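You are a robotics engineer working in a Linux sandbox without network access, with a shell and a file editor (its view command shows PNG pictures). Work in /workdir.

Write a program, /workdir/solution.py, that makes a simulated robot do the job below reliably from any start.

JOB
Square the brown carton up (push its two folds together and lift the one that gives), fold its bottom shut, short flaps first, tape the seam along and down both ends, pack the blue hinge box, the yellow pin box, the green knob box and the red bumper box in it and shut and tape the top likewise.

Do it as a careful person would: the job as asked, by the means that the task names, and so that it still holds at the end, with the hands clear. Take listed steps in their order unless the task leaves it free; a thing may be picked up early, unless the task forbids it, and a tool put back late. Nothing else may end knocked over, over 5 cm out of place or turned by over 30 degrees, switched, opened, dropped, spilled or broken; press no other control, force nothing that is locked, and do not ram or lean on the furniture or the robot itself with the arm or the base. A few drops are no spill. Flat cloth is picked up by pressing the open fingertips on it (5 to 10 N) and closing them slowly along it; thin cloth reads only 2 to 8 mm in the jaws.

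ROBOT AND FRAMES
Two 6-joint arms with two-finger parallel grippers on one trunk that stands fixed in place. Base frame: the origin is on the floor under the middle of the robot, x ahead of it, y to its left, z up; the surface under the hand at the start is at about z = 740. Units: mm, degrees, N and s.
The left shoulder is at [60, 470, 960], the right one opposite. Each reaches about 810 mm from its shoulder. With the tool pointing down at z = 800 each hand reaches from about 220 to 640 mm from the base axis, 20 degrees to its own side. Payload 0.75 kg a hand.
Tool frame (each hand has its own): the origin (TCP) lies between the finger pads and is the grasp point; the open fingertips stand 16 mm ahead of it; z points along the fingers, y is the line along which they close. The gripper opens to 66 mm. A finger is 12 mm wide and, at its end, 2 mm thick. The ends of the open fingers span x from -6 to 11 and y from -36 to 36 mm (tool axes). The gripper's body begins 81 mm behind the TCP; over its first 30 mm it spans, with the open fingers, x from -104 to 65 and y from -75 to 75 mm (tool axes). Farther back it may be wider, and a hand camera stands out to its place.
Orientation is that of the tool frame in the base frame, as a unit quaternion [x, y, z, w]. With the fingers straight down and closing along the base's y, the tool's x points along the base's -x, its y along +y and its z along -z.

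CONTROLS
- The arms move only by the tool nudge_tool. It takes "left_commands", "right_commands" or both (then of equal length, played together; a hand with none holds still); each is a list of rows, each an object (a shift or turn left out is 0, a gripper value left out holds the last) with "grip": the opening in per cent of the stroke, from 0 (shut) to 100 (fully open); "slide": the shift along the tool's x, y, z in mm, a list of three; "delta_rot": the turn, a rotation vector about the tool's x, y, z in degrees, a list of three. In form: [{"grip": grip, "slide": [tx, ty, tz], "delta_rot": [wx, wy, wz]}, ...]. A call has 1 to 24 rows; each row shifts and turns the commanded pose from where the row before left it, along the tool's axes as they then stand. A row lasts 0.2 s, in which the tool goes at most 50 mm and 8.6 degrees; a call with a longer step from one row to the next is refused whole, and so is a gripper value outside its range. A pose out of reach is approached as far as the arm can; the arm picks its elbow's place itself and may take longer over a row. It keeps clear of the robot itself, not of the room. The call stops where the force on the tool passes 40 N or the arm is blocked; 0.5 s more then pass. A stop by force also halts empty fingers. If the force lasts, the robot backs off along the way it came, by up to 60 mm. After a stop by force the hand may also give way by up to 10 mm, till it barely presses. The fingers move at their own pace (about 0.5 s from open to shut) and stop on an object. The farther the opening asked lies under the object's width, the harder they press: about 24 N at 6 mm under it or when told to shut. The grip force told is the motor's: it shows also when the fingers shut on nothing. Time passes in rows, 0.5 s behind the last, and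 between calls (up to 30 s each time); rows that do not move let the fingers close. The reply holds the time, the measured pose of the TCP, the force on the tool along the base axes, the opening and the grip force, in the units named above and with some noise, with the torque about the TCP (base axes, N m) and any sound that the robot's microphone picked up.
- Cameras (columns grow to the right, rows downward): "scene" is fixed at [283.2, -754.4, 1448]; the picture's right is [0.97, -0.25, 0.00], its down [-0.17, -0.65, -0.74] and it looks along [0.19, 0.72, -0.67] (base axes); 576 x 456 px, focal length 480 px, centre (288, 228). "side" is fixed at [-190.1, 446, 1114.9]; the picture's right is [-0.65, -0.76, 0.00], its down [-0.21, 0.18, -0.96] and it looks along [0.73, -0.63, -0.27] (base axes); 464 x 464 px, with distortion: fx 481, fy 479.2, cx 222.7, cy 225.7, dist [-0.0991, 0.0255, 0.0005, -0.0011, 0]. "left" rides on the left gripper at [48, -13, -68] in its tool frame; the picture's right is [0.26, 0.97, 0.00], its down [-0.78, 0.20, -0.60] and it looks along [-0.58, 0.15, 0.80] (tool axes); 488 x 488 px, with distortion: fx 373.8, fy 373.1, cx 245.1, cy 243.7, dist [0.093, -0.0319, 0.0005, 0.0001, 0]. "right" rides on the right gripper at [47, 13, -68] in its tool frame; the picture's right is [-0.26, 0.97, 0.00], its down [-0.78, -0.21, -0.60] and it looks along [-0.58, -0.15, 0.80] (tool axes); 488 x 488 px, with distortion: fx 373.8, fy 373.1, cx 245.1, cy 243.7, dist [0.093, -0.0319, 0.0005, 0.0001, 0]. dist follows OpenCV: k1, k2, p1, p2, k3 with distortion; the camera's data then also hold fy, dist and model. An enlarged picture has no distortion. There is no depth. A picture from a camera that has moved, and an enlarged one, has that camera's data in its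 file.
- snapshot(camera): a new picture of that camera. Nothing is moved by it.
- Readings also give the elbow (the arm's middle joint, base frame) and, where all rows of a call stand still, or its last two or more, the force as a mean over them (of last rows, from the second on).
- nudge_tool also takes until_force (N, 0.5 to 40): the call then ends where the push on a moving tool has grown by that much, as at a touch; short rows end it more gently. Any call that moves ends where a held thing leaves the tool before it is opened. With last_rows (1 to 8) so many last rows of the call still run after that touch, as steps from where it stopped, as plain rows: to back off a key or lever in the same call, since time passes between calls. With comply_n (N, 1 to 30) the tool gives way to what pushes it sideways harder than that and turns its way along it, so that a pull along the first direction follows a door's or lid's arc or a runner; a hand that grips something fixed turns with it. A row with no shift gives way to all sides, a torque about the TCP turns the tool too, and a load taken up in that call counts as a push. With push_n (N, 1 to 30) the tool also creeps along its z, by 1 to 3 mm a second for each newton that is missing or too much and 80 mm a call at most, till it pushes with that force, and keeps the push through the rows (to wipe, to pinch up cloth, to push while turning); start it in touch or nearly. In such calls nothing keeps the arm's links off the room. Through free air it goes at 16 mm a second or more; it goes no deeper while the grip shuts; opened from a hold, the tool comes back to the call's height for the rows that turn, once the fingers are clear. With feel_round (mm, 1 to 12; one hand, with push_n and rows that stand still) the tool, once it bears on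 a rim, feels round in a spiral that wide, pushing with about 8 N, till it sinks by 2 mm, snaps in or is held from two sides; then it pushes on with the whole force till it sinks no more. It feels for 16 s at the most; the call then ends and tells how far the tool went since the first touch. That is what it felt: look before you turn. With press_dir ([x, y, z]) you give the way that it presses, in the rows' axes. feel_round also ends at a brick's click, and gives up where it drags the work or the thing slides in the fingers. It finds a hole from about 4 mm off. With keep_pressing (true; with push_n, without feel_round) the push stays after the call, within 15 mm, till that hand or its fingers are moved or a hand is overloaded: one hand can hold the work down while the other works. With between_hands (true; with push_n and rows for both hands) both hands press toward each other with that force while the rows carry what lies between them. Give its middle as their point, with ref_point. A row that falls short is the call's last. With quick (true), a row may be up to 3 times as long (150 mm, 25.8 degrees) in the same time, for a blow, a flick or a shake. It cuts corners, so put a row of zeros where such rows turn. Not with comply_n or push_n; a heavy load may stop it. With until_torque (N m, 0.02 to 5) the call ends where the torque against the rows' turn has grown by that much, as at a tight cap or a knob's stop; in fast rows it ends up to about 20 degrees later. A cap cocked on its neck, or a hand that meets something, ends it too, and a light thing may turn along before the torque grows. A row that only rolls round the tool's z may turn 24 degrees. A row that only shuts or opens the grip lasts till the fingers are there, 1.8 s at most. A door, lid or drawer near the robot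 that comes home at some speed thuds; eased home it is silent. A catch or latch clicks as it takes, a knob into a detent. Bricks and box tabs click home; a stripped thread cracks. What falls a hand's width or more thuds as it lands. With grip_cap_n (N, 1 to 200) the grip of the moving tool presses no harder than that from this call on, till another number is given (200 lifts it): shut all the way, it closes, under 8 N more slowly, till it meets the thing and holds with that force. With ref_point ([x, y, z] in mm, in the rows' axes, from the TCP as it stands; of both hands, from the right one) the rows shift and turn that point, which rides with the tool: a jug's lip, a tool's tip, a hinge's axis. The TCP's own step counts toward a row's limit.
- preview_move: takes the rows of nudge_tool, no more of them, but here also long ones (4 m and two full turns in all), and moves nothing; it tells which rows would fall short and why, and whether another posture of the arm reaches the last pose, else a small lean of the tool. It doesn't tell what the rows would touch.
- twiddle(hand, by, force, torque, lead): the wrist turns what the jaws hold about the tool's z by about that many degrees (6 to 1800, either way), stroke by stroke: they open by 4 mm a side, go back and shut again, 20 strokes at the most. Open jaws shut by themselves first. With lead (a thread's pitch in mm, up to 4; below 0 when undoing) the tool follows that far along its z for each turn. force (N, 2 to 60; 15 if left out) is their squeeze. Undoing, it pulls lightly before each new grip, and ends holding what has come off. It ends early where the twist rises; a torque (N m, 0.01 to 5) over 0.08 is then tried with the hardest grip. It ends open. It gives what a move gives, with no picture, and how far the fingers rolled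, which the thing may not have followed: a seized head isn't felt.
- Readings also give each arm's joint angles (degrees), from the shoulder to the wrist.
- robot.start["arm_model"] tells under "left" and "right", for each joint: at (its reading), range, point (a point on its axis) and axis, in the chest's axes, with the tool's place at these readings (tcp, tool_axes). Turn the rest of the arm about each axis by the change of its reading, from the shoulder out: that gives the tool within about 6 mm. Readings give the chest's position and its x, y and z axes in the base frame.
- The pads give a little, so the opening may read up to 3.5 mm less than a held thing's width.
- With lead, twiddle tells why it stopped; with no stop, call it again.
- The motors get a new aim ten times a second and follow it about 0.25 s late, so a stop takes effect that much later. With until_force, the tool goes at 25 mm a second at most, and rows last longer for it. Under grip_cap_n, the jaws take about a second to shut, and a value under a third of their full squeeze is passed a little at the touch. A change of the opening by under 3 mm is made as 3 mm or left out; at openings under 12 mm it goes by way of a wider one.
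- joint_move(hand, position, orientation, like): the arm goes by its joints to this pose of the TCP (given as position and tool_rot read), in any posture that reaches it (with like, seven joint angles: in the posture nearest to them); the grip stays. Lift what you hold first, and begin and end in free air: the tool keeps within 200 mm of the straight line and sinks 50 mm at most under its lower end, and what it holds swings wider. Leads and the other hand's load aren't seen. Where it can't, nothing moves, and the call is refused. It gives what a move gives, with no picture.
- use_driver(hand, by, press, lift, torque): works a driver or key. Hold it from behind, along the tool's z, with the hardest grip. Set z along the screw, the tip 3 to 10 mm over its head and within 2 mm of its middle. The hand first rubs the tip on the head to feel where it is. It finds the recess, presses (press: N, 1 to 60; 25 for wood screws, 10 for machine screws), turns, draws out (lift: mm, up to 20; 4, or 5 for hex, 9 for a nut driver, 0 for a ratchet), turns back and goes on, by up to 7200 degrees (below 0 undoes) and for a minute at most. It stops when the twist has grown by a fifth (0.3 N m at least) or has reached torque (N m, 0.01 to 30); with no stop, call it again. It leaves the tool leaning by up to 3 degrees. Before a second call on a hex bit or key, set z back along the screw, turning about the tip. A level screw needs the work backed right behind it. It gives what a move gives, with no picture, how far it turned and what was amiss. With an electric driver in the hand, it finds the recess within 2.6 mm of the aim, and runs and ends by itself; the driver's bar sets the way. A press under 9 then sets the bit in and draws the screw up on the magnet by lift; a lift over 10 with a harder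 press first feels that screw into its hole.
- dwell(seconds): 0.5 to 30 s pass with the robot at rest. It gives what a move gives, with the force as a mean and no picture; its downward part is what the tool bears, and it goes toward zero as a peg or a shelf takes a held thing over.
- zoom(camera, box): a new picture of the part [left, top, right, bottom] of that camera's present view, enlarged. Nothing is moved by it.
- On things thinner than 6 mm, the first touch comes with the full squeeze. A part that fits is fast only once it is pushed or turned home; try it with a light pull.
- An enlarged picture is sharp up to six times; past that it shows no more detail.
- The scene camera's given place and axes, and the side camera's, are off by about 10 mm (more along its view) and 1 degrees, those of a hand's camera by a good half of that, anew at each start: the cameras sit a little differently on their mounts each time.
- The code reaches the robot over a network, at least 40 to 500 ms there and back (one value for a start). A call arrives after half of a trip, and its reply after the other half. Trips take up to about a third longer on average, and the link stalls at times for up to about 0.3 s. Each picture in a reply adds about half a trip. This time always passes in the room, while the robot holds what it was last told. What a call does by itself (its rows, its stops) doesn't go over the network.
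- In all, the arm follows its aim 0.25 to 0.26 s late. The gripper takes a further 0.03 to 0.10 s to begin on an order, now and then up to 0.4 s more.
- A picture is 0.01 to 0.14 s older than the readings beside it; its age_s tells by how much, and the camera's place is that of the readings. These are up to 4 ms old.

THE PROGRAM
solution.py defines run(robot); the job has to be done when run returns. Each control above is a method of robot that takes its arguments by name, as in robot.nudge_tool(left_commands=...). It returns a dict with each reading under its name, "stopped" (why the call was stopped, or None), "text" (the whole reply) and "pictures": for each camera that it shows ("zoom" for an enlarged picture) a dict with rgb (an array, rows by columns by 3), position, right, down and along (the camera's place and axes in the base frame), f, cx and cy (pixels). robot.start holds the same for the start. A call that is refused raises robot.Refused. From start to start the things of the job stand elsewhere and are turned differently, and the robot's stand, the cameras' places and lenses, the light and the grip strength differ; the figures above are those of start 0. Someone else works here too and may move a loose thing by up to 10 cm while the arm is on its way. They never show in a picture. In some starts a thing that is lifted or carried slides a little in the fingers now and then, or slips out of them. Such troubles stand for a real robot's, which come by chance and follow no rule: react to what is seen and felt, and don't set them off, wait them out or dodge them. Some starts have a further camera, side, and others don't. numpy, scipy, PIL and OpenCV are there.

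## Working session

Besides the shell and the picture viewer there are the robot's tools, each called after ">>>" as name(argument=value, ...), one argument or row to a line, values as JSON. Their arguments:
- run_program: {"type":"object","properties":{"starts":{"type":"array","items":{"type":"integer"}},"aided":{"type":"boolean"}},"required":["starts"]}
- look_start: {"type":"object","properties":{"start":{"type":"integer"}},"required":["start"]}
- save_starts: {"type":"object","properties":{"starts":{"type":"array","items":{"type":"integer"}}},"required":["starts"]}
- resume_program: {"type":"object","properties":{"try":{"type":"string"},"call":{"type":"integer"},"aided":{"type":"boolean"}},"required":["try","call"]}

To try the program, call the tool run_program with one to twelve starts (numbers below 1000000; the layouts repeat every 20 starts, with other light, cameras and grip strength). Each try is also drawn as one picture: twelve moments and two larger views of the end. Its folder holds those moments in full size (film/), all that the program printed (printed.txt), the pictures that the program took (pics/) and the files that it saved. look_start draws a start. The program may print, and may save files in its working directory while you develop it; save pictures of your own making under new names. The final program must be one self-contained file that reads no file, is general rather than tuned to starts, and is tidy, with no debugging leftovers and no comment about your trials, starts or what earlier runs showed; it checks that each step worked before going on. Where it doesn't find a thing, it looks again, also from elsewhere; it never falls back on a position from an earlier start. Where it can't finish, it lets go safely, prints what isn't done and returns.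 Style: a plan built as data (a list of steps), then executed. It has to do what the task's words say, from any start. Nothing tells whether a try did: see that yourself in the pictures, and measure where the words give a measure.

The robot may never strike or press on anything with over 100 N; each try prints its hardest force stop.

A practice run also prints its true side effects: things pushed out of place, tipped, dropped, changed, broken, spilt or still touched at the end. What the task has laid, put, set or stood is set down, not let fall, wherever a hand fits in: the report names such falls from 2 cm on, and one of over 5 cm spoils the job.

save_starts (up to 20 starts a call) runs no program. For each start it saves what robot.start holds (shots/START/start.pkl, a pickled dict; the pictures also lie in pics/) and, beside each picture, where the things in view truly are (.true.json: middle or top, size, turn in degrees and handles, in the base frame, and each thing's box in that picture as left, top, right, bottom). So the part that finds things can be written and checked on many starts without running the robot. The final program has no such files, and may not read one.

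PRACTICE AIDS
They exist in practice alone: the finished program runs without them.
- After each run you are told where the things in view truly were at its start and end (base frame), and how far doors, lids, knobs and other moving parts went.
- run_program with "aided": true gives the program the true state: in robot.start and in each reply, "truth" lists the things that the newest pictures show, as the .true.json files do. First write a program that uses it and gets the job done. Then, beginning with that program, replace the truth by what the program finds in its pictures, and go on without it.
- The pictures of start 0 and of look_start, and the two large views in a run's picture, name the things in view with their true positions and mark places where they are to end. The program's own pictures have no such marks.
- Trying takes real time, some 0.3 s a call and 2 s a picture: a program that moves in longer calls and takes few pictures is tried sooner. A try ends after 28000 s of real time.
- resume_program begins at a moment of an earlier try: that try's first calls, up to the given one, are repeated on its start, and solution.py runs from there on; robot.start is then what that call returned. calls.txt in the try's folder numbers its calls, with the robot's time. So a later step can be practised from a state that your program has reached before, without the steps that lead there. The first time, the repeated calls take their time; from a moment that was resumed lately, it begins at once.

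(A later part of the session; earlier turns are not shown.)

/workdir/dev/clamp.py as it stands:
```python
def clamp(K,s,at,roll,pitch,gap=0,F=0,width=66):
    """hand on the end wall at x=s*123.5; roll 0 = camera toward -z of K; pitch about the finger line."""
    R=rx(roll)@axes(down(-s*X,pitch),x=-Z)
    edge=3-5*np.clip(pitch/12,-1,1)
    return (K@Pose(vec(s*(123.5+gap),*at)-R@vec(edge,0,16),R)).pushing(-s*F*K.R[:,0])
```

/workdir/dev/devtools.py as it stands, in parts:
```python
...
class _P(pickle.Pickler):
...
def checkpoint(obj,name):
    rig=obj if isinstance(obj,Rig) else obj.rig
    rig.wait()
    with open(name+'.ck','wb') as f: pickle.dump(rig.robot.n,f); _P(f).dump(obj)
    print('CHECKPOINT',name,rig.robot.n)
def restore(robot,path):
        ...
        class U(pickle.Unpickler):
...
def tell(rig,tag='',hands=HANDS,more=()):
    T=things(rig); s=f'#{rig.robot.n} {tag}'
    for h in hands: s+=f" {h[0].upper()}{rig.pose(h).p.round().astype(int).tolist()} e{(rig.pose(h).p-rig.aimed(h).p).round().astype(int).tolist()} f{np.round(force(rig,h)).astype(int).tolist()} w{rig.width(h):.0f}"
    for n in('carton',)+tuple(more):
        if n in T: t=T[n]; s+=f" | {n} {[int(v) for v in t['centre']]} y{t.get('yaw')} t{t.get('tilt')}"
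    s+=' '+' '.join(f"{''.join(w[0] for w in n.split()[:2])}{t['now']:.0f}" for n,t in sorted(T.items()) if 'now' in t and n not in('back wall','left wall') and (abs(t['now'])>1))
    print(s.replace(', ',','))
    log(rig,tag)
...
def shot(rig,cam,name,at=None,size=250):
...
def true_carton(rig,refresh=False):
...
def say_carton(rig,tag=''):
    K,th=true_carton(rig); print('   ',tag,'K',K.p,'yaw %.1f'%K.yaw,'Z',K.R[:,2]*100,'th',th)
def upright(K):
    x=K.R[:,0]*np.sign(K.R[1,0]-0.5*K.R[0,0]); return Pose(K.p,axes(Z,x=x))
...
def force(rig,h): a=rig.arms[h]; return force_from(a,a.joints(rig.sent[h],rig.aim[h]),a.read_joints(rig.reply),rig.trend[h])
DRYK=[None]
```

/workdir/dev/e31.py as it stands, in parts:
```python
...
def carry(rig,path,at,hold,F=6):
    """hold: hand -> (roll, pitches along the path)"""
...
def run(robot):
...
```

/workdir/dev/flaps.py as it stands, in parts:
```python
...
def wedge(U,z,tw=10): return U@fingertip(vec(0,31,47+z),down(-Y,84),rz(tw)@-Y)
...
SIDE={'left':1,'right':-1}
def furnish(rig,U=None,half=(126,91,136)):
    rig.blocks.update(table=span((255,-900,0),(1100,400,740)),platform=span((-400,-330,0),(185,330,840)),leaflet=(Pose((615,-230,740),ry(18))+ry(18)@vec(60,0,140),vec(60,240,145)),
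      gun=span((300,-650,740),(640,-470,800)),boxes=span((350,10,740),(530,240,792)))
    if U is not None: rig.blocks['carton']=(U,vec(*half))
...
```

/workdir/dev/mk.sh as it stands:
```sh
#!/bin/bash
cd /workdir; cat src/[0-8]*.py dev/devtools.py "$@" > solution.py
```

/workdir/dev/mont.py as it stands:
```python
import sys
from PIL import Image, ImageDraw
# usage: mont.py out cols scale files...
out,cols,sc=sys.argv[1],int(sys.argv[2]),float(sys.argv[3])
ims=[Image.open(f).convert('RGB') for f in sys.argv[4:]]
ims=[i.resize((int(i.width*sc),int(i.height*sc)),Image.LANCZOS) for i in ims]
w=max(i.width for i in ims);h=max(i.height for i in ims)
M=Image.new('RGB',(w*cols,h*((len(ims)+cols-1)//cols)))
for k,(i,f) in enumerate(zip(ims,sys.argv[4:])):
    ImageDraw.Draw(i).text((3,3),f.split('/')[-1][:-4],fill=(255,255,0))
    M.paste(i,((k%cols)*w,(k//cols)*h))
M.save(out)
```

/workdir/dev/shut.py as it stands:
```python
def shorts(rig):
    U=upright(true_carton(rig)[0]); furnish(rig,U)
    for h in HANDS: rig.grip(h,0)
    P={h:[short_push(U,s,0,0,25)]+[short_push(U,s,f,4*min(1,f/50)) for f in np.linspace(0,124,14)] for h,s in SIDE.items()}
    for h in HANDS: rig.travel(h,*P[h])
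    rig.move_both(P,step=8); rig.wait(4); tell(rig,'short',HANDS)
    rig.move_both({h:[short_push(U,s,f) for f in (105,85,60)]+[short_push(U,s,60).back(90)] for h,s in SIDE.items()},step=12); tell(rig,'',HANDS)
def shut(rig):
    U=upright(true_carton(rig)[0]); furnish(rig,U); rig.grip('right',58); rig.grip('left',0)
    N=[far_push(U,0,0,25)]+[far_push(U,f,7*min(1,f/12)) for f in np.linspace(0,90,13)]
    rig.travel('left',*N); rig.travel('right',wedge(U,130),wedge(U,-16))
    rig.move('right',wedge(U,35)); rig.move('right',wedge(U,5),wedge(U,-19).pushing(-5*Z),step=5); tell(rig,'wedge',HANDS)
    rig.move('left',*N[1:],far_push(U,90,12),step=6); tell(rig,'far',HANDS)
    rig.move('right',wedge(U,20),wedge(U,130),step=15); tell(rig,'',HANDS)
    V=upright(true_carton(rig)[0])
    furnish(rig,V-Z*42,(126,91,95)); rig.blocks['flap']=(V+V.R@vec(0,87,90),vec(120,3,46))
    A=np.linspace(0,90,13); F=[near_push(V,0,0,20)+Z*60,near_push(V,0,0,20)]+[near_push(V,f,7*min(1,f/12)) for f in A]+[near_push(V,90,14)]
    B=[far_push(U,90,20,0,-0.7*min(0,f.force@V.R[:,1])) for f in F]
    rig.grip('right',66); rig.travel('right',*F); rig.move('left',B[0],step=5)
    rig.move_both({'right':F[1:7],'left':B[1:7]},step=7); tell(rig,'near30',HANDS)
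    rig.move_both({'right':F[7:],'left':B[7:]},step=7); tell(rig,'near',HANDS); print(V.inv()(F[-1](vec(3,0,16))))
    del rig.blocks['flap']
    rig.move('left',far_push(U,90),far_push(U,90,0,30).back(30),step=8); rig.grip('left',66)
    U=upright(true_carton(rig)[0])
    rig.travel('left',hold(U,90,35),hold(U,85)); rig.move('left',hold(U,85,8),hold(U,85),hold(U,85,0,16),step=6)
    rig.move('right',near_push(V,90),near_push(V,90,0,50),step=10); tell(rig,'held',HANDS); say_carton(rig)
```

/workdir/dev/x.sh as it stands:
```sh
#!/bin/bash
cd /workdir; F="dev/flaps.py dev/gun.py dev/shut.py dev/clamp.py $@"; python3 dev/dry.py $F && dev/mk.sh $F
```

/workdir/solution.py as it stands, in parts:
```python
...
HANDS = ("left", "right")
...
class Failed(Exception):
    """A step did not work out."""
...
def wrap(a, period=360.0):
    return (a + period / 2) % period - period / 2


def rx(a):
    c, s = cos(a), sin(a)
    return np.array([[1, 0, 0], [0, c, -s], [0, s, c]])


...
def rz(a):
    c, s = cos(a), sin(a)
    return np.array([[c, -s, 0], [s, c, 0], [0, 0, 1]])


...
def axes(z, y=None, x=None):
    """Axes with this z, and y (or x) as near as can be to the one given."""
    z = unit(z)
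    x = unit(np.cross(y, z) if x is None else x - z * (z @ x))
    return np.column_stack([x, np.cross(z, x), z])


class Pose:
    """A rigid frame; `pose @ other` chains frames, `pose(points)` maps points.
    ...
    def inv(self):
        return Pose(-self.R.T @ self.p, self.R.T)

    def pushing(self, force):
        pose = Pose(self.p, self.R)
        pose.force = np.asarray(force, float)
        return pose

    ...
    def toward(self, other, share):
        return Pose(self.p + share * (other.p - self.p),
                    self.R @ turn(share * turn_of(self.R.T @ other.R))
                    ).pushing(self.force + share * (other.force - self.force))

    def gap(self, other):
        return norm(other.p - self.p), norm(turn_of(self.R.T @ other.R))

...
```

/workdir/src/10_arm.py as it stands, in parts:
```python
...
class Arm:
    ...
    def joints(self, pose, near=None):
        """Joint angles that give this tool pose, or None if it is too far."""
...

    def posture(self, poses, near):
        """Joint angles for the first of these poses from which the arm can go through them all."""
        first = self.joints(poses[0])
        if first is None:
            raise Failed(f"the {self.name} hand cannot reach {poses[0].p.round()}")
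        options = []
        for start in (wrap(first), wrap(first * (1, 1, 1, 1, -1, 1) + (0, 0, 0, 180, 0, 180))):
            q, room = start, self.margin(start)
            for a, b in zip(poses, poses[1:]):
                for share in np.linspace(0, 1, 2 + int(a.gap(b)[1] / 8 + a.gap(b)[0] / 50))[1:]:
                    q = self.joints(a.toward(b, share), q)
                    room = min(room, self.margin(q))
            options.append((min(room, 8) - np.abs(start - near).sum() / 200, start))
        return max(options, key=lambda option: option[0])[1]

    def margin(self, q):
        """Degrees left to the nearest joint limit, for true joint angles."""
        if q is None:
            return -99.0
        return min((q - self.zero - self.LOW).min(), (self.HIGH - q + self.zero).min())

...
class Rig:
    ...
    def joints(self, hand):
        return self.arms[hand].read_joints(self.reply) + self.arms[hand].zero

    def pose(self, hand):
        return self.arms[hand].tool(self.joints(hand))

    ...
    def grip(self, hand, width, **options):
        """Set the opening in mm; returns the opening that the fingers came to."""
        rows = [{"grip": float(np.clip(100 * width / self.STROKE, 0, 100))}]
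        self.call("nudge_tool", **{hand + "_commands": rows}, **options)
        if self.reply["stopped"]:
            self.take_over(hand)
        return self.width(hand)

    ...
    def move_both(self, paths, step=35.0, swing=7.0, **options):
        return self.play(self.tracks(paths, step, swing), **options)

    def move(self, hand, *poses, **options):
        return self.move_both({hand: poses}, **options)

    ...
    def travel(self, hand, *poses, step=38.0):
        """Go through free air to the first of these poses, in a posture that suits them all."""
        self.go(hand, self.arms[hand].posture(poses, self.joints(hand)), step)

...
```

>>> resume_program(
  try="048_start17",
  call=29,
  aided=true,
)

```text
start 17: the program ran to its end; ended at 161 s after 53 calls; force stops 0; side effects: none; picture: runs/049_start17/film.png
truly, at the start (base frame, mm): brown carton middle [440.0, -150.0, 742.0], turned -90.0 degrees; blue hinge box middle [395.0, 180.0, 769.0], turned -90.0 degrees; brown carton inside top [395.0, -150.0, 828.0], turned -90.0 degrees; yellow pin box middle [395.0, 65.0, 764.0], turned -90.0 degrees; green knob box middle [485.0, 180.0, 769.0], turned -90.0 degrees; red bumper box middle [485.0, 65.0, 761.0], turned -90.0 degrees; spares board middle [440.0, 125.0, 744.0], turned -90.0 degrees; brown carton left bottom flap middle [350.0, -115.0, 749.0], turned to 0.0 degrees (shut 90.0, open 0.0); brown carton front bottom flap middle [346.0, -150.0, 742.0], turned to 0.0 degrees (shut 90.0, open 0.0); brown carton left wall middle [440.0, -115.0, 749.0], turned to 2.0 degrees (shut 90.0, open 0.0); brown carton back bottom flap middle [346.0, -320.0, 752.0], turned to 0.0 degrees (shut 90.0, open 0.0); brown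 carton back wall middle [440.0, -320.0, 752.0], turned to 178.0 degrees (shut 90.0, open 0.0); brown carton right bottom flap middle [350.0, -355.0, 745.0], turned to -0.0 degrees (shut 90.0, open 0.0); brown carton left top flap middle [530.0, -115.0, 749.0], turned to 0.0 degrees (shut 90.0, open 0.0); brown carton front top flap middle [534.0, -150.0, 742.0], turned to 0.0 degrees (shut 90.0, open 0.0); brown carton right wall middle [440.0, -355.0, 745.0], turned to 2.0 degrees (shut 90.0, open 0.0)
truly, at the end (base frame, mm): brown carton middle [394.0, -280.0, 742.0], turned -92.0 degrees; blue hinge box middle [395.0, 180.0, 769.0], turned -90.0 degrees; brown carton inside top [349.0, -278.0, 828.0], turned -92.0 degrees; yellow pin box middle [395.0, 65.0, 764.0], turned -90.0 degrees; green knob box middle [485.0, 180.0, 769.0], turned -90.0 degrees; red bumper box middle [485.0, 65.0, 761.0], turned -90.0 degrees; brown carton left wall middle [399.0, -158.0, 829.0], turned to 89.8 degrees (shut 90.0, open 0.0); brown carton right wall middle [389.0, -402.0, 829.0], turned to 89.8 degrees (shut 90.0, open 0.0); brown carton left bottom flap middle [309.0, -155.0, 829.0], turned to 0.0 degrees (shut 90.0, open 0.0); brown carton right bottom flap middle [299.0, -398.0, 828.0], turned to -0.0 degrees (shut 90.0, open 0.0); brown carton left top flap middle [489.0, -161.0, 829.0], turned to 0.0 degrees (shut 90.0, open 0.0); brown carton right top flap middle [479.0, -405.0, 828.0], turned to -0.0 degrees (shut 90.0, open 0.0); brown carton back wall middle [394.0, -280.0, 915.0], turned to 90.2 degrees (shut 90.0, open 0.0); red tape gun middle [470.0, -550.0, 769.0], turned 10.0 degrees; brown carton back bottom flap middle [300.0, -276.0, 915.0], turned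 to 0.0 degrees (shut 90.0, open 0.0); brown carton back top flap middle [488.0, -284.0, 915.0], turned to 0.0 degrees (shut 90.0, open 0.0)
truly, parts that move: brown carton left bottom flap turns from 90 (shut) to 0 (open) degrees: 0 at the start, 0 to 0 on the way, 0 at the end; brown carton front bottom flap turns from 90 (shut) to 0 (open) degrees: 0 at the start, 0 to 0.2 on the way, 0.2 at the end; brown carton left wall turns from 90 (shut) to 0 (open) degrees: 2 at the start, 2 to 135 on the way, 89.8 at the end; brown carton back bottom flap turns from 90 (shut) to 0 (open) degrees: 0 at the start, 0 to 0 on the way, 0 at the end; brown carton back wall turns from 90 (shut) to 0 (open) degrees: 178 at the start, 45 to 178 on the way, 90.2 at the end; brown carton right bottom flap turns from 90 (shut) to 0 (open) degrees: -0 at the start, -0 to -0 on the way, -0 at the end; brown carton left top flap turns from 90 (shut) to 0 (open) degrees: 0 at the start, 0 to 0 on the way, 0 at the end; brown carton front top flap turns from 90 (shut) to 0 (open) degrees: 0 at the start, 0 to 0.2 on the way, 0.2 at the end
#39 p0 F6 L e[1,2,-5] f[-2,-2,1] w65.7 R e[-1,1,1] f[-1,5,0] w65.9 | [384,-267,777] y-92.0 t2 
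     K [ 384.  -267.   863.4] yaw 88.1 Z [99.9 -3.3 -0.3] th 87.9
#46 p0 F3 L e[2,1,-6] f[-3,2,3] w65.7 R e[1,0,4] f[-1,3,0] w65.9 | [385,-269,778] y-92.0 t3 
     K [ 385.5 -269.3  864.4] yaw 88.4 Z [100.   -2.8  -0.3] th 86.5
#53 p0 F10 L e[2,0,-6] f[-2,-6,1] w65.7 R e[0,0,2] f[-1,10,0] w66.0 | [386,-271,776] y-92.0 t3 
     K [ 386.3 -271.5  862.9] yaw 87.8 Z [99.9 -3.9 -0.6] th 86.7
#60 p15 F6 L e[2,1,-7] f[-2,-3,0] w65.7 R e[0,1,2] f[-2,5,1] w66.0 | [388,-273,776] y-93.0 t3 
     K [ 388.2 -273.5  862.6] yaw 87.3 Z [99.9 -4.8 -0.5] th 87.1
#67 p15 F10 L e[3,1,-9] f[-6,0,1] w65.7 R e[0,1,3] f[-1,9,-1] w66.0 | [389,-275,776] y-93.0 t4 
     K [ 389.6 -275.5  862.5] yaw 87.4 Z [99.9 -4.6 -1. ] th 85.6
#74 p30 F6 L e[2,2,-7] f[-1,-6,0] w65.7 R e[0,1,2] f[-3,5,0] w66.0 | [391,-277,776] y-93.0 t3 
     K [ 391.4 -277.1  863.2] yaw 87.0 Z [99.9 -5.2 -0.7] th 87.1
#81 p30 F10 L e[0,1,-8] f[-1,-9,1] w65.6 R e[0,1,4] f[-3,9,-1] w66.0 | [392,-277,777] y-92.0 t3 
     K [ 391.9 -277.5  864.1] yaw 87.8 Z [99.9 -3.8 -0.1] th 86.1
```

```bash
cd /workdir && python3 - <<'E'
s=open('dev/e31.py').read()
s='def carry'+s.split('def carry')[1].split('def run')[0]
open('dev/clamp.py','a').write(s)
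open('dev/e31.py','w').write('''def run(robot):
    rig=restore(robot,'048_start17/q'); A=true_carton(rig)[0]@Pose(R=rx(180))
    furnish(rig,A,(126,91,136)); B=Pose((390,-190,876),rz(135))
    path=[A,A+Z*40]+[Pose((390,-266+76*a,910),rz(90+b)@rx(-90+90*a)) for a,b in((0.1,0),(0.5,5),(0.9,15))]+[B+Z*15,B]
    carry(rig,path,(-30,0),{'left':(0,(0,0,0,0,5,20,20)),'right':(180,(0,0,0,0,-10,-30,-30))})
    DRYK[0]=B; checkpoint(rig,'u')
    shorts(rig); say_carton(rig); checkpoint(rig,'s')
    shut(rig)
    checkpoint(rig,'a')
''')
E
dev/x.sh dev/e31.py 2>&1 | cut -c1-130 | head -5
```

```text
ready l[-48, 58, 77, 53, -59, 55] m13 c-4 s2 r[-27, 43, 116, 66, 99, -71] m27 c-24 s81
air l[-51, 38, 101, 31, -48, -11] m10 c0 s48 r[-6, 38, 97, 69, 96, 33] m26 c-24 s96
put l[-75, 33, 108, -49, -39, 31] m34 c18 s34 r[6, 66, 33, 49, 117, 59] m4 c-16 s97
short l[-69, 51, 42, 13, 61, 152] m19 c22 s1 r[19, 30, 81, 25, 83, 57] m8 c-2 s83
 l[-73, 27, 65, 22, 54, 144] m20 c99 s50 r[10, 37, 48, 35, 115, 64] m12 c99 s85
```

```bash
cd /workdir && for v in "385,-190,876),rz(130)|180|-25" "385,-190,876),rz(130)|180|-15" "380,-190,876),rz(130)|-160|-25" "380,-190,876),rz(130)|160|-25" "380,-180,876),rz(130)|180|-20"; do IFS='|' read a r p <<< "$v"; sed -E "s/390,-190,876\),rz\(135\)/$a/; s/\(180,\(0,0,0,0,-10,-30,-30\)\)/($r,(0,0,0,0,-10,$p,$p))/" dev/e31.py > tmp/t.py; echo $v; python3 dev/dry.py dev/flaps.py dev/gun.py dev/shut.py dev/clamp.py tmp/t.py 2>&1 | cut -c1-130 | grep -E "^(put|wedge|Failed|far|held)"; done
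```

```text
385,-190,876),rz(130)|180|-25
put l[-72, 31, 111, -36, -36, 23] m34 c29 s32 r[3, 60, 50, 51, 112, 55] m10 c2 s97
Failed: the right hand cannot reach [ 358. -213. 1037.]
385,-190,876),rz(130)|180|-15
put l[-72, 31, 111, -36, -36, 23] m34 c29 s32 r[2, 66, 45, 60, 118, 57] m4 c-5 s98
Failed: the right hand cannot reach [ 358. -213. 1037.]
380,-190,876),rz(130)|-160|-25
put l[-73, 31, 111, -37, -37, 23] m34 c24 s32 r[5, 66, 37, 51, 122, 77] m4 c-1 s99
Failed: the right hand cannot reach [ 353. -213. 1037.]
380,-190,876),rz(130)|160|-25
put l[-73, 31, 111, -37, -37, 23] m34 c24 s32 r[2, 54, 63, 55, 103, 31] m17 c5 s95
Failed: the right hand cannot reach [ 353. -213. 1037.]
380,-180,876),rz(130)|180|-20
put l[-72, 30, 114, -35, -38, 21] m34 c24 s33 r[4, 62, 50, 56, 113, 55] m9 c3 s97
Failed: the right hand cannot reach [ 353. -203. 1037.]
```

```bash
cd /workdir && python3 - <<'E'
s=open('src/10_arm.py').read()
old=s[s.index('    def posture(self, poses, near):'):s.index('    def margin(self, q):')]
new='''    def ways(self, poses):
        """For both postures of the wrist: the margin left on a way through these poses, and the first angles."""
        first = self.joints(poses[0])
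        if first is None:
            return [(-99.0, None)]
        ways = []
        for start in (wrap(first), wrap(first * (1, 1, 1, 1, -1, 1) + (0, 0, 0, 180, 0, 180))):
            q, room = start, self.margin(start)
            for a, b in zip(poses, poses[1:]):
                for share in np.linspace(0, 1, 2 + int(a.gap(b)[1] / 8 + a.gap(b)[0] / 50))[1:]:
                    q = self.joints(a.toward(b, share), q)
                    room = min(room, self.margin(q))
            ways.append((room, start))
        return ways

    def room(self, poses):
        return max(room for room, _ in self.ways(poses))

    def posture(self, poses, near):
        """Joint angles for the first of these poses from which the arm can go through them all."""
        ways = [(min(room, 8) - np.abs(q - near).sum() / 200, q) for room, q in self.ways(poses) if room > 1.5]
        if not ways:
            raise Failed(f"the {self.name} hand cannot reach {poses[0].p.round()}")
        return max(ways, key=lambda way: way[0])[1]

'''
open('src/10_arm.py','w').write(s.replace(old,new))
s=open('dev/shut.py').read()
s=s.replace("    rig.travel('left',*N); rig.travel('right',wedge(U,130),wedge(U,-16))","    tw=max((0,5,-5,10,-10,15,-15),key=lambda t:min(6,rig.arms['right'].room([wedge(U,130,t),wedge(U,-19,t)]))); W=lambda z:wedge(U,z,tw); print('twist',tw)\n    rig.travel('left',*N); rig.travel('right',W(130),W(-19))")
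s=s.replace("wedge(U,35)","W(35)").replace("wedge(U,5),wedge(U,-19).","W(5),W(-19).").replace("wedge(U,20),wedge(U,130),step","W(20),W(130),step")
open('dev/shut.py','w').write(s)
E
sed -i -E "s/390,-190,876\),rz\(135\)/382,-185,876),rz(132)/; s/\(180,\(0,0,0,0,-10,-30,-30\)\)/(155,(0,0,0,0,-10,-30,-30))/" dev/e31.py; dev/x.sh dev/e31.py 2>&1 | cut -c1-130
```

```text
ready l[-48, 58, 77, 53, -59, 55] m13 c-4 s2 r[-27, 43, 116, 66, 99, -96] m27 c-18 s81
air l[-51, 38, 101, 31, -48, -11] m10 c0 s48 r[-7, 38, 100, 73, 94, 6] m26 c-18 s94
put l[-74, 31, 111, -41, -38, 25] m34 c20 s34 r[3, 51, 65, 54, 98, 26] m19 c4 s93
short l[-69, 48, 49, 11, 57, 155] m23 c25 s1 r[19, 27, 85, 26, 80, 60] m14 c17 s80
 l[-73, 24, 69, 20, 51, 148] m23 c99 s47 r[10, 32, 57, 35, 111, 65] m16 c99 s82
twist -10
wedge l[-42, 39, 58, 126, -59, 77] m29 c99 s2 r[42, 8, 107, 0, 58, -170] m10 c95 s58
far l[-54, 45, 55, 140, -52, 62] m26 c31 s52
 r[42, 3, 85, 0, 86, -170] m10 c32 s61
near30 l[-54, 45, 55, 140, -52, 62] m26 c99 s52 r[35, 11, 88, 0, 81, 83] m17 c-11 s80
near l[-54, 45, 55, 140, -52, 62] m26 c63 s52 r[35, 17, 89, 0, 74, 83] m46 c6 s74
[-45.   -0.3  52.6]
held l[-72, 33, 79, 43, 27, 124] m26 c36 s2 r[35, 15, 82, 0, 82, 83] m44 c83 s74
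```

>>> resume_program(
  try="048_start17",
  call=29,
  aided=true,
)

```text
start 17: the program crashed; ended at 101 s after 15 calls; force stops 0; side effects: none; picture: runs/050_start17/film.png
truly, at the start (base frame, mm): brown carton middle [440.0, -150.0, 742.0], turned -90.0 degrees; blue hinge box middle [395.0, 180.0, 769.0], turned -90.0 degrees; brown carton inside top [395.0, -150.0, 828.0], turned -90.0 degrees; yellow pin box middle [395.0, 65.0, 764.0], turned -90.0 degrees; green knob box middle [485.0, 180.0, 769.0], turned -90.0 degrees; red bumper box middle [485.0, 65.0, 761.0], turned -90.0 degrees; spares board middle [440.0, 125.0, 744.0], turned -90.0 degrees; brown carton left bottom flap middle [350.0, -115.0, 749.0], turned to 0.0 degrees (shut 90.0, open 0.0); brown carton front bottom flap middle [346.0, -150.0, 742.0], turned to 0.0 degrees (shut 90.0, open 0.0); brown carton left wall middle [440.0, -115.0, 749.0], turned to 2.0 degrees (shut 90.0, open 0.0); brown carton back bottom flap middle [346.0, -320.0, 752.0], turned to 0.0 degrees (shut 90.0, open 0.0); brown carton back wall middle [440.0, -320.0, 752.0], turned to 178.0 degrees (shut 90.0, open 0.0); brown carton right bottom flap middle [350.0, -355.0, 745.0], turned to -0.0 degrees (shut 90.0, open 0.0); brown carton left top flap middle [530.0, -115.0, 749.0], turned to 0.0 degrees (shut 90.0, open 0.0); brown carton front top flap middle [534.0, -150.0, 742.0], turned to 0.0 degrees (shut 90.0, open 0.0); brown carton right wall middle [440.0, -355.0, 745.0], turned to 2.0 degrees (shut 90.0, open 0.0)
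truly, at the end (base frame, mm): brown carton middle [364.0, -195.0, 876.0], turned -24.0 degrees; blue hinge box middle [395.0, 180.0, 769.0], turned -90.0 degrees; brown carton inside top [400.0, -116.0, 921.0], turned -24.0 degrees; yellow pin box middle [395.0, 65.0, 764.0], turned -90.0 degrees; green knob box middle [485.0, 180.0, 769.0], turned -90.0 degrees; red bumper box middle [485.0, 65.0, 761.0], turned -90.0 degrees; brown carton left bottom flap middle [320.0, -90.0, 966.0], turned to 0.0 degrees (shut 90.0, open 0.0); brown carton right wall middle [542.0, -190.0, 876.0], turned to 63.1 degrees (shut 90.0, open 0.0); brown carton left wall middle [320.0, -90.0, 876.0], turned to 63.1 degrees (shut 90.0, open 0.0); brown carton right bottom flap middle [542.0, -190.0, 966.0], turned to -0.0 degrees (shut 90.0, open 0.0); brown carton right top flap middle [542.0, -190.0, 787.0], turned to 0.0 degrees (shut 90.0, open 0.0); brown carton front bottom flap middle [364.0, -195.0, 970.0], turned to 0.0 degrees (shut 90.0, open 0.0); brown carton front top flap middle [365.0, -195.0, 783.0], turned to 0.4 degrees (shut 90.0, open 0.0); brown carton back wall middle [498.0, -85.0, 876.0], turned to 116.9 degrees (shut 90.0, open 0.0); carton leaflet middle [720.0, -230.0, 873.0], turned -90.0 degrees; brown carton left top flap middle [320.0, -90.0, 787.0], turned to -0.0 degrees (shut 90.0, open 0.0)
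truly, parts that move: brown carton left bottom flap turns from 90 (shut) to 0 (open) degrees: 0 at the start, 0 to 0 on the way, 0 at the end; brown carton front bottom flap turns from 90 (shut) to 0 (open) degrees: 0 at the start, 0 to 0 on the way, 0 at the end; brown carton left wall turns from 90 (shut) to 0 (open) degrees: 2 at the start, 2 to 89.9 on the way, 63.1 at the end; brown carton back bottom flap turns from 90 (shut) to 0 (open) degrees: 0 at the start, 0 to 0 on the way, 0 at the end; brown carton back wall turns from 90 (shut) to 0 (open) degrees: 178 at the start, 90.1 to 178 on the way, 116.9 at the end; brown carton right bottom flap turns from 90 (shut) to 0 (open) degrees: -0 at the start, -0 to -0 on the way, -0 at the end; brown carton left top flap turns from 90 (shut) to 0 (open) degrees: 0 at the start, 0 to 0 on the way, -0 at the end; brown carton front top flap turns from 90 (shut) to 0 (open) degrees: 0 at the start, 0 to 0.4 on the way, 0.4 at the end
#34 ready L e[-1,1,3] f[0,0,-1] w65.9 R e[0,0,3] f[0,0,1] w66.0 | [384,-267,742] y-92.0 t0 
     K [ 385.2 -267.9  828.9] yaw 87.9 Z [99.9 -3.7 -0.2] th 89.9
#36 air L e[-3,-1,-3] f[2,-5,1] w65.9 R e[0,-1,2] f[-3,6,1] w66.0 | [308,-221,891] y-74.0 t80 
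    [ 390.  -197.6  910. ] K [ 391.2 -200.   906.5] yaw 105.9 Z [ 17.8   2.1 -98.4] th 87.9
    [ 382. -185.  891.] K [ 430.8 -140.   876.3] yaw 155.1 Z [  -0.   -0. -100.] th 63.099999999999994
#38 put L e[0,0,-3] f[2,-4,-6] w65.9 R e[0,0,3] f[0,0,1] w66.0 | [364,-195,876] y-24.0 t90 
     K [ 430.9 -139.9  876.3] yaw 156.0 Z [  -0.    -0.1 -100. ] th 63.099999999999994
CHECKPOINT u 39
Traceback (most recent call last):
  File "solution.py", line 914, in run
    shorts(rig); say_carton(rig); checkpoint(rig,'s')
    ~~~~~~^^^^^
  File "solution.py", line 869, in shorts
    for h in HANDS: rig.travel(h,*P[h])
                    ~~~~~~~~~~^^^^^^^^^
  File "solution.py", line 479, in travel
    self.go(hand, self.arms[hand].posture(poses, self.joints(hand)), step)
                  ~~~~~~~~~~~~~~~~~~~~~~~^^^^^^^^^^^^^^^^^^^^^^^^^^
  File "solution.py", line 250, in posture
    raise Failed(f"the {self.name} hand cannot reach {poses[0].p.round()}")
<run_path>.Failed: the right hand cannot reach [ 580. -206.  996.]
```

```bash
cd /workdir && cat > dev/e33.py <<'E'
def run(robot):
    rig=restore(robot,'048_start17/q'); A=true_carton(rig)[0]@Pose(R=rx(180))
    furnish(rig,A,(126,91,136)); B=Pose((382,-185,876),rz(132)); at=(-30,0); F=6
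    path=[A,A+Z*40]+[Pose((390,-266+76*a,910),rz(90+b)@rx(-90+90*a)) for a,b in((0.1,0),(0.5,5),(1,15))]
    path+=[path[-1].toward(B+Z*20,a) for a in np.linspace(0,1,9)[1:]]
    hold={'left':(0,[0,0,0,0,5,*np.linspace(5,20,9)[1:]]),'right':(155,[0,0,0,0,-10,*np.linspace(-10,-30,9)[1:]])}
    P={h:[clamp(K,SIDE[h],at,r,p,0,F) for K,p in zip(path,ps)] for h,(r,ps) in hold.items()}
    for h in HANDS: rig.grip(h,66); rig.travel(h,clamp(path[0],SIDE[h],at,hold[h][0],0,25),*P[h])
    rig.move_both({h:[P[h][0].pushing(0*Z),P[h][0]] for h in HANDS},step=6)
    rig.move_both({h:P[h][1:4] for h in HANDS},step=15,swing=5)
    for i in range(4,len(path)):
        rig.move_both({h:P[h][i:i+1] for h in HANDS},step=15,swing=5)
        K,th=true_carton(rig); K=K@Pose(R=rx(180))
        print(i,'off',path[i].inv()(K.p),'yaw %.1f'%(K.yaw-path[i].yaw),'th',th,*[f'{h[0]} {K.inv()(rig.pose(h)([(3,-34,16),(3,34,16)])).round().astype(int).tolist()} f{(path[i].R.T@force(rig,h)).round()}'.replace(', ',',') for h in HANDS])
        if i==4: checkpoint(rig,'a')
        if i in(8,10): shot(rig,'scene',f's{i}',(400,-200,880),300)
E
dev/x.sh dev/e33.py 2>&1 | tail -1 | cut -c1-100
```

```text
12 off [-62.3  53.  -67.4] yaw -43.5 th 89.8 l [[170,-62,94],[217,-62,44]] f[-6.  0.  0.] r [[-9,-49
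```

>>> resume_program(
  try="048_start17",
  call=29,
  aided=true,
)

```text
start 17: the program ran to its end; ended at 93 s after 19 calls; force stops 0; side effects: spares carton right is still touched; spares carton left is still touched; picture: runs/051_start17/film.png
truly, at the start (base frame, mm): brown carton middle [440.0, -150.0, 742.0], turned -90.0 degrees; blue hinge box middle [395.0, 180.0, 769.0], turned -90.0 degrees; brown carton inside top [395.0, -150.0, 828.0], turned -90.0 degrees; yellow pin box middle [395.0, 65.0, 764.0], turned -90.0 degrees; green knob box middle [485.0, 180.0, 769.0], turned -90.0 degrees; red bumper box middle [485.0, 65.0, 761.0], turned -90.0 degrees; spares board middle [440.0, 125.0, 744.0], turned -90.0 degrees; brown carton left bottom flap middle [350.0, -115.0, 749.0], turned to 0.0 degrees (shut 90.0, open 0.0); brown carton front bottom flap middle [346.0, -150.0, 742.0], turned to 0.0 degrees (shut 90.0, open 0.0); brown carton left wall middle [440.0, -115.0, 749.0], turned to 2.0 degrees (shut 90.0, open 0.0); brown carton back bottom flap middle [346.0, -320.0, 752.0], turned to 0.0 degrees (shut 90.0, open 0.0); brown carton back wall middle [440.0, -320.0, 752.0], turned to 178.0 degrees (shut 90.0, open 0.0); brown carton right bottom flap middle [350.0, -355.0, 745.0], turned to -0.0 degrees (shut 90.0, open 0.0); brown carton left top flap middle [530.0, -115.0, 749.0], turned to 0.0 degrees (shut 90.0, open 0.0); brown carton front top flap middle [534.0, -150.0, 742.0], turned to 0.0 degrees (shut 90.0, open 0.0); brown carton right wall middle [440.0, -355.0, 745.0], turned to 2.0 degrees (shut 90.0, open 0.0)
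truly, at the end (base frame, mm): brown carton middle [359.0, -205.0, 876.0], turned -24.0 degrees; blue hinge box middle [395.0, 180.0, 769.0], turned -90.0 degrees; brown carton inside top [394.0, -125.0, 921.0], turned -24.0 degrees; yellow pin box middle [395.0, 65.0, 764.0], turned -90.0 degrees; green knob box middle [485.0, 180.0, 769.0], turned -90.0 degrees; red bumper box middle [485.0, 65.0, 761.0], turned -90.0 degrees; brown carton left wall middle [312.0, -96.0, 876.0], turned to 65.9 degrees (shut 90.0, open 0.0); brown carton left bottom flap middle [312.0, -96.0, 966.0], turned to -0.0 degrees (shut 90.0, open 0.0); brown carton right wall middle [534.0, -196.0, 876.0], turned to 65.9 degrees (shut 90.0, open 0.0); brown carton right bottom flap middle [534.0, -196.0, 966.0], turned to 0.0 degrees (shut 90.0, open 0.0); brown carton left top flap middle [312.0, -96.0, 787.0], turned to -0.0 degrees (shut 90.0, open 0.0); brown carton right top flap middle [534.0, -196.0, 787.0], turned to 0.0 degrees (shut 90.0, open 0.0); brown carton front bottom flap middle [359.0, -205.0, 970.0], turned to 0.0 degrees (shut 90.0, open 0.0); brown carton back wall middle [487.0, -87.0, 876.0], turned to 114.1 degrees (shut 90.0, open 0.0); brown carton back bottom flap middle [487.0, -87.0, 970.0], turned to 0.0 degrees (shut 90.0, open 0.0); brown carton front top flap middle [359.0, -204.0, 783.0], turned to 0.6 degrees (shut 90.0, open 0.0)
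truly, parts that move: brown carton left bottom flap turns from 90 (shut) to 0 (open) degrees: 0 at the start, 0 to 0 on the way, -0 at the end; brown carton front bottom flap turns from 90 (shut) to 0 (open) degrees: 0 at the start, 0 to 0 on the way, 0 at the end; brown carton left wall turns from 90 (shut) to 0 (open) degrees: 2 at the start, 2 to 90 on the way, 65.9 at the end; brown carton back bottom flap turns from 90 (shut) to 0 (open) degrees: 0 at the start, 0 to 0 on the way, 0 at the end; brown carton back wall turns from 90 (shut) to 0 (open) degrees: 178 at the start, 90.1 to 178 on the way, 114.1 at the end; brown carton right bottom flap turns from 90 (shut) to 0 (open) degrees: -0 at the start, -0 to -0 on the way, 0 at the end; brown carton left top flap turns from 90 (shut) to 0 (open) degrees: 0 at the start, 0 to 0 on the way, -0 at the end; brown carton front top flap turns from 90 (shut) to 0 (open) degrees: 0 at the start, 0 to 0.6 on the way, 0.6 at the end
4 off [-2.6 -1.  -6.6] yaw 0.9 th 88.4 l [[127,5,3],[125,-63,0]] f[-5. -0. -2.] r [[-122,2,-14],[-123,-60,12]] f[ 6. -0.  0.]
CHECKPOINT a 38
5 off [-2.6  0.3 -6.2] yaw 1.5 th 87.5 l [[127,5,4],[125,-63,0]] f[-11.  -2.  -1.] r [[-122,2,-14],[-124,-61,11]] f[6. 1. 0.]
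6 off [-2.4  0.9 -7.1] yaw 1.8 th 87.1 l [[127,5,4],[125,-63,1]] f[-8. -1. -2.] r [[-121,2,-14],[-125,-61,12]] f[6. 2. 2.]
7 off [-2.1  1.  -7.2] yaw 1.9 th 87.0 l [[128,5,4],[125,-63,1]] f[-4. -1.  1.] r [[-122,2,-14],[-125,-61,12]] f[6. 1. 2.]
8 off [ -1.7 -18.4 -17.8] yaw 9.5 th 80.0 l [[128,3,7],[117,-63,2]] f[ 2. -0.  3.] r [[-117,37,7],[-127,-26,31]] f[ 6.  2. -0.]
9 off [  3.6 -47.1 -24.9] yaw 22.3 th 67.1 l [[129,2,22],[104,-61,22]] f[-3.  0. -2.] r [[-89,84,7],[-111,27,36]] f[1. 2. 1.]
10 off [  2.9 -49.2 -23.2] yaw 23.1 th 66.8 l [[129,1,20],[103,-62,20]] f[ 0. -0. -1.] r [[-87,87,8],[-110,30,36]] f[ 1.  1. -1.]
11 off [  2.4 -52.8 -21.4] yaw 23.6 th 66.5 l [[130,1,19],[103,-61,19]] f[-4.  1.  1.] r [[-85,90,6],[-108,33,34]] f[ 1. -0. -1.]
12 off [  1.5 -56.5 -19.7] yaw 24.1 th 65.9 l [[132,4,21],[104,-58,21]] f[ 2. -1. -2.] r [[-81,94,5],[-105,38,34]] f[ 1.  1. -1.]
```

```bash
cd /workdir
cat >> dev/shut.py <<'E'
def pinch(U,z=0,cam=1): return U@Pose((0,86.7,128+z),axes(-Z,x=cam*X))
def drag(rig,U,V):
    furnish(rig,U); path=[U.toward(V,a) for a in np.linspace(0,1,7)]
    cam=max((1,-1),key=lambda c:rig.arms['right'].room([pinch(k,0,c) for k in path]))
    rig.grip('right',40); rig.travel('right',pinch(U,60,cam),*[pinch(k,0,cam) for k in path])
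    rig.move('right',pinch(U,0,cam),step=12); print('grip',rig.grip('right',0,grip_cap_n=14)); say_carton(rig)
    rig.move('right',*[pinch(k,2,cam) for k in path],pinch(V,0,cam),step=10,swing=4); tell(rig,'dragged'); say_carton(rig)
    rig.grip('right',40,grip_cap_n=200); rig.move('right',pinch(V,60,cam),step=15); say_carton(rig)
E
cat > dev/e34.py <<'E'
def run(robot):
    rig=restore(robot,'047_start17/s'); U=upright(true_carton(rig)[0]); V=Pose((385,-185,876),rz(130))
    drag(rig,U,V); DRYK[0]=V; checkpoint(rig,'y')
    shut(rig)
    checkpoint(rig,'a')
E
dev/x.sh dev/e34.py 2>&1 | cut -c1-130
```

```text
grip 0.0
dragged r[42, -2, 103, 0, 79, -88] m24 c53 s78
twist -5
wedge l[-41, 42, 53, 127, -63, 76] m28 c99 s54 r[41, 9, 107, 0, 59, -173] m7 c94 s59
far l[-53, 46, 52, 140, -55, 64] m24 c35 s55
 r[41, 3, 85, 0, 86, -173] m7 c34 s61
near30 l[-53, 46, 52, 140, -55, 64] m24 c99 s55 r[35, 11, 88, 0, 81, 85] m14 c-11 s80
near l[-53, 46, 52, 140, -55, 64] m24 c63 s55 r[35, 17, 89, 0, 74, 85] m46 c6 s74
[-45.   -0.3  52.6]
held l[-71, 33, 80, 40, 25, 129] m23 c30 s0 r[35, 15, 82, 0, 82, 85] m44 c83 s74
```

>>> resume_program(
  try="047_start17",
  call=49,
  aided=true,
)

```text
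start 17: the program crashed; ended at 181 s after 27 calls; force stops 0; side effects: spares carton is still touched; spares carton back bottom is still touched; spares carton right bottom is still touched; spares carton front bottom is still touched; picture: runs/052_start17/film.png
truly, at the start (base frame, mm): brown carton middle [440.0, -150.0, 742.0], turned -90.0 degrees; blue hinge box middle [395.0, 180.0, 769.0], turned -90.0 degrees; brown carton inside top [395.0, -150.0, 828.0], turned -90.0 degrees; yellow pin box middle [395.0, 65.0, 764.0], turned -90.0 degrees; green knob box middle [485.0, 180.0, 769.0], turned -90.0 degrees; red bumper box middle [485.0, 65.0, 761.0], turned -90.0 degrees; spares board middle [440.0, 125.0, 744.0], turned -90.0 degrees; brown carton left bottom flap middle [350.0, -115.0, 749.0], turned to 0.0 degrees (shut 90.0, open 0.0); brown carton front bottom flap middle [346.0, -150.0, 742.0], turned to 0.0 degrees (shut 90.0, open 0.0); brown carton left wall middle [440.0, -115.0, 749.0], turned to 2.0 degrees (shut 90.0, open 0.0); brown carton back bottom flap middle [346.0, -320.0, 752.0], turned to 0.0 degrees (shut 90.0, open 0.0); brown carton back wall middle [440.0, -320.0, 752.0], turned to 178.0 degrees (shut 90.0, open 0.0); brown carton right bottom flap middle [350.0, -355.0, 745.0], turned to -0.0 degrees (shut 90.0, open 0.0); brown carton left top flap middle [530.0, -115.0, 749.0], turned to 0.0 degrees (shut 90.0, open 0.0); brown carton front top flap middle [534.0, -150.0, 742.0], turned to 0.0 degrees (shut 90.0, open 0.0); brown carton right wall middle [440.0, -355.0, 745.0], turned to 2.0 degrees (shut 90.0, open 0.0)
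truly, at the end (base frame, mm): brown carton middle [335.0, -284.0, 876.0], turned -2.0 degrees; blue hinge box middle [395.0, 180.0, 769.0], turned -90.0 degrees; yellow pin box middle [395.0, 65.0, 764.0], turned -90.0 degrees; green knob box middle [485.0, 180.0, 769.0], turned -90.0 degrees; red bumper box middle [485.0, 65.0, 761.0], turned -90.0 degrees; brown carton back bottom flap middle [345.0, -115.0, 970.0], turned to 5.8 degrees (shut 90.0, open 0.0); brown carton right bottom flap middle [419.0, -199.0, 920.0], turned to 94.2 degrees (shut 90.0, open 0.0); brown carton front bottom flap middle [335.0, -282.0, 970.0], turned to 3.0 degrees (shut 90.0, open 0.0); brown carton right wall middle [462.0, -201.0, 876.0], turned to 88.4 degrees (shut 90.0, open 0.0); brown carton back wall middle [345.0, -111.0, 876.0], turned to 91.6 degrees (shut 90.0, open 0.0); brown carton left bottom flap middle [260.0, -196.0, 935.0], turned to 74.2 degrees (shut 90.0, open 0.0); brown carton front top flap middle [335.0, -284.0, 783.0], turned to 0.5 degrees (shut 90.0, open 0.0); brown carton right top flap middle [462.0, -201.0, 787.0], turned to 0.6 degrees (shut 90.0, open 0.0); brown carton back top flap middle [345.0, -113.0, 783.0], turned to 3.0 degrees (shut 90.0, open 0.0); brown carton left wall middle [218.0, -194.0, 876.0], turned to 88.4 degrees (shut 90.0, open 0.0); brown carton left top flap middle [219.0, -194.0, 787.0], turned to 0.0 degrees (shut 90.0, open 0.0)
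truly, parts that move: brown carton left bottom flap turns from 90 (shut) to 0 (open) degrees: 0 at the start, 0 to 127 on the way, 74.2 at the end; brown carton front bottom flap turns from 90 (shut) to 0 (open) degrees: 0 at the start, -0.1 to 10 on the way, 3 at the end; brown carton left wall turns from 90 (shut) to 0 (open) degrees: 2 at the start, 2 to 90.2 on the way, 88.4 at the end; brown carton back bottom flap turns from 90 (shut) to 0 (open) degrees: 0 at the start, 0 to 5.8 on the way, 5.8 at the end; brown carton back wall turns from 90 (shut) to 0 (open) degrees: 178 at the start, 89.8 to 178 on the way, 91.6 at the end; brown carton right bottom flap turns from 90 (shut) to 0 (open) degrees: -0 at the start, -0 to 132.4 on the way, 94.2 at the end; brown carton left top flap turns from 90 (shut) to 0 (open) degrees: 0 at the start, 0 to 0 on the way, 0 at the end; brown carton front top flap turns from 90 (shut) to 0 (open) degrees: 0 at the start, 0 to 19.3 on the way, 0.5 at the end
grip 2.8
     K [ 388.  -174.   876.3] yaw 91.0 Z [   0.    0. -100.] th 88.1
#55 dragged R e[1,-1,0] f[1,2,-2] w2.8 | [320,-240,878] y-51.0 t90 lb74 rb78
     K [ 389.2 -188.2  877.1] yaw 129.0 Z [  -0.8   -0.6 -100. ] th 87.7
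     K [ 388.5 -189.   876.3] yaw 128.9 Z [   0.    0. -100.] th 87.7
CHECKPOINT y 58
twist -5
#65 wedge L e[0,0,6] f[2,-3,-2] w0.0 R e[1,-3,-2] f[-1,0,-2] w55.4 | [319,-244,876] y-51.0 t90 lb88 rb101
#67 far L e[25,13,-4] f[0,-9,-11] w0.0 R e[-2,-7,-7] f[1,3,1] w57.3 | [319,-280,872] y-32.0 t88 ft19 lb96 rb101
#68  L e[-1,2,-23] f[0,0,0] w0.0 R e[3,-2,0] f[1,3,-2] w57.8 | [312,-302,876] y-26.0 t90 ft7 lb74 rb85
#73 near30 L e[-12,7,-49] f[0,-6,-1] w0.0 R e[4,-3,1] f[4,7,-8] w66.0 | [326,-300,876] y-8.0 t90 fb10 lb75 rb78
#74 near L e[6,20,-54] f[0,-5,0] w0.0 R e[6,-18,-6] f[3,9,-13] w66.0 | [336,-288,876] y-2.0 t90 bt5 lb74 rb95
[-45.   -0.3  52.6]
Traceback (most recent call last):
  File "solution.py", line 919, in run
    shut(rig)
    ~~~~^^^^^
  File "solution.py", line 890, in shut
    rig.travel('left',hold(U,90,35),hold(U,85)); rig.move('left',hold(U,85,8),hold(U,85),hold(U,85,0,16),step=6)
    ~~~~~~~~~~^^^^^^^^^^^^^^^^^^^^^^^^^^^^^^^^^
  File "solution.py", line 479, in travel
    self.go(hand, self.arms[hand].posture(poses, self.joints(hand)), step)
                  ~~~~~~~~~~~~~~~~~~~~~~~^^^^^^^^^^^^^^^^^^^^^^^^^^
  File "solution.py", line 250, in posture
    raise Failed(f"the {self.name} hand cannot reach {poses[0].p.round()}")
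<run_path>.Failed: the left hand cannot reach [ 236. -194.  972.]
```

```bash
cd /workdir && ls runs/052_start17/film | tr '\n' ' '; grep -E "^(6[3-9]) " runs/052_start17/calls.txt; python3 dev/mont.py tmp/a.png 3 0.9 $(ls runs/052_start17/film/* | sed -n 5,10p)
```

```text
00_84s.png 01_92s.png 02_97s.png 03_110s.png 04_116s.png 05_123s.png 06_131s.png 07_138s.png 08_147s.png 09_167s.png 10_177s.png 11_181s.png 63 143.1 s nudge_tool
64 144.4 s nudge_tool
65 147.4 s nudge_tool
66 152.9 s nudge_tool
67 154.8 s nudge_tool
68 157.8 s nudge_tool
69 158.9 s nudge_tool
```

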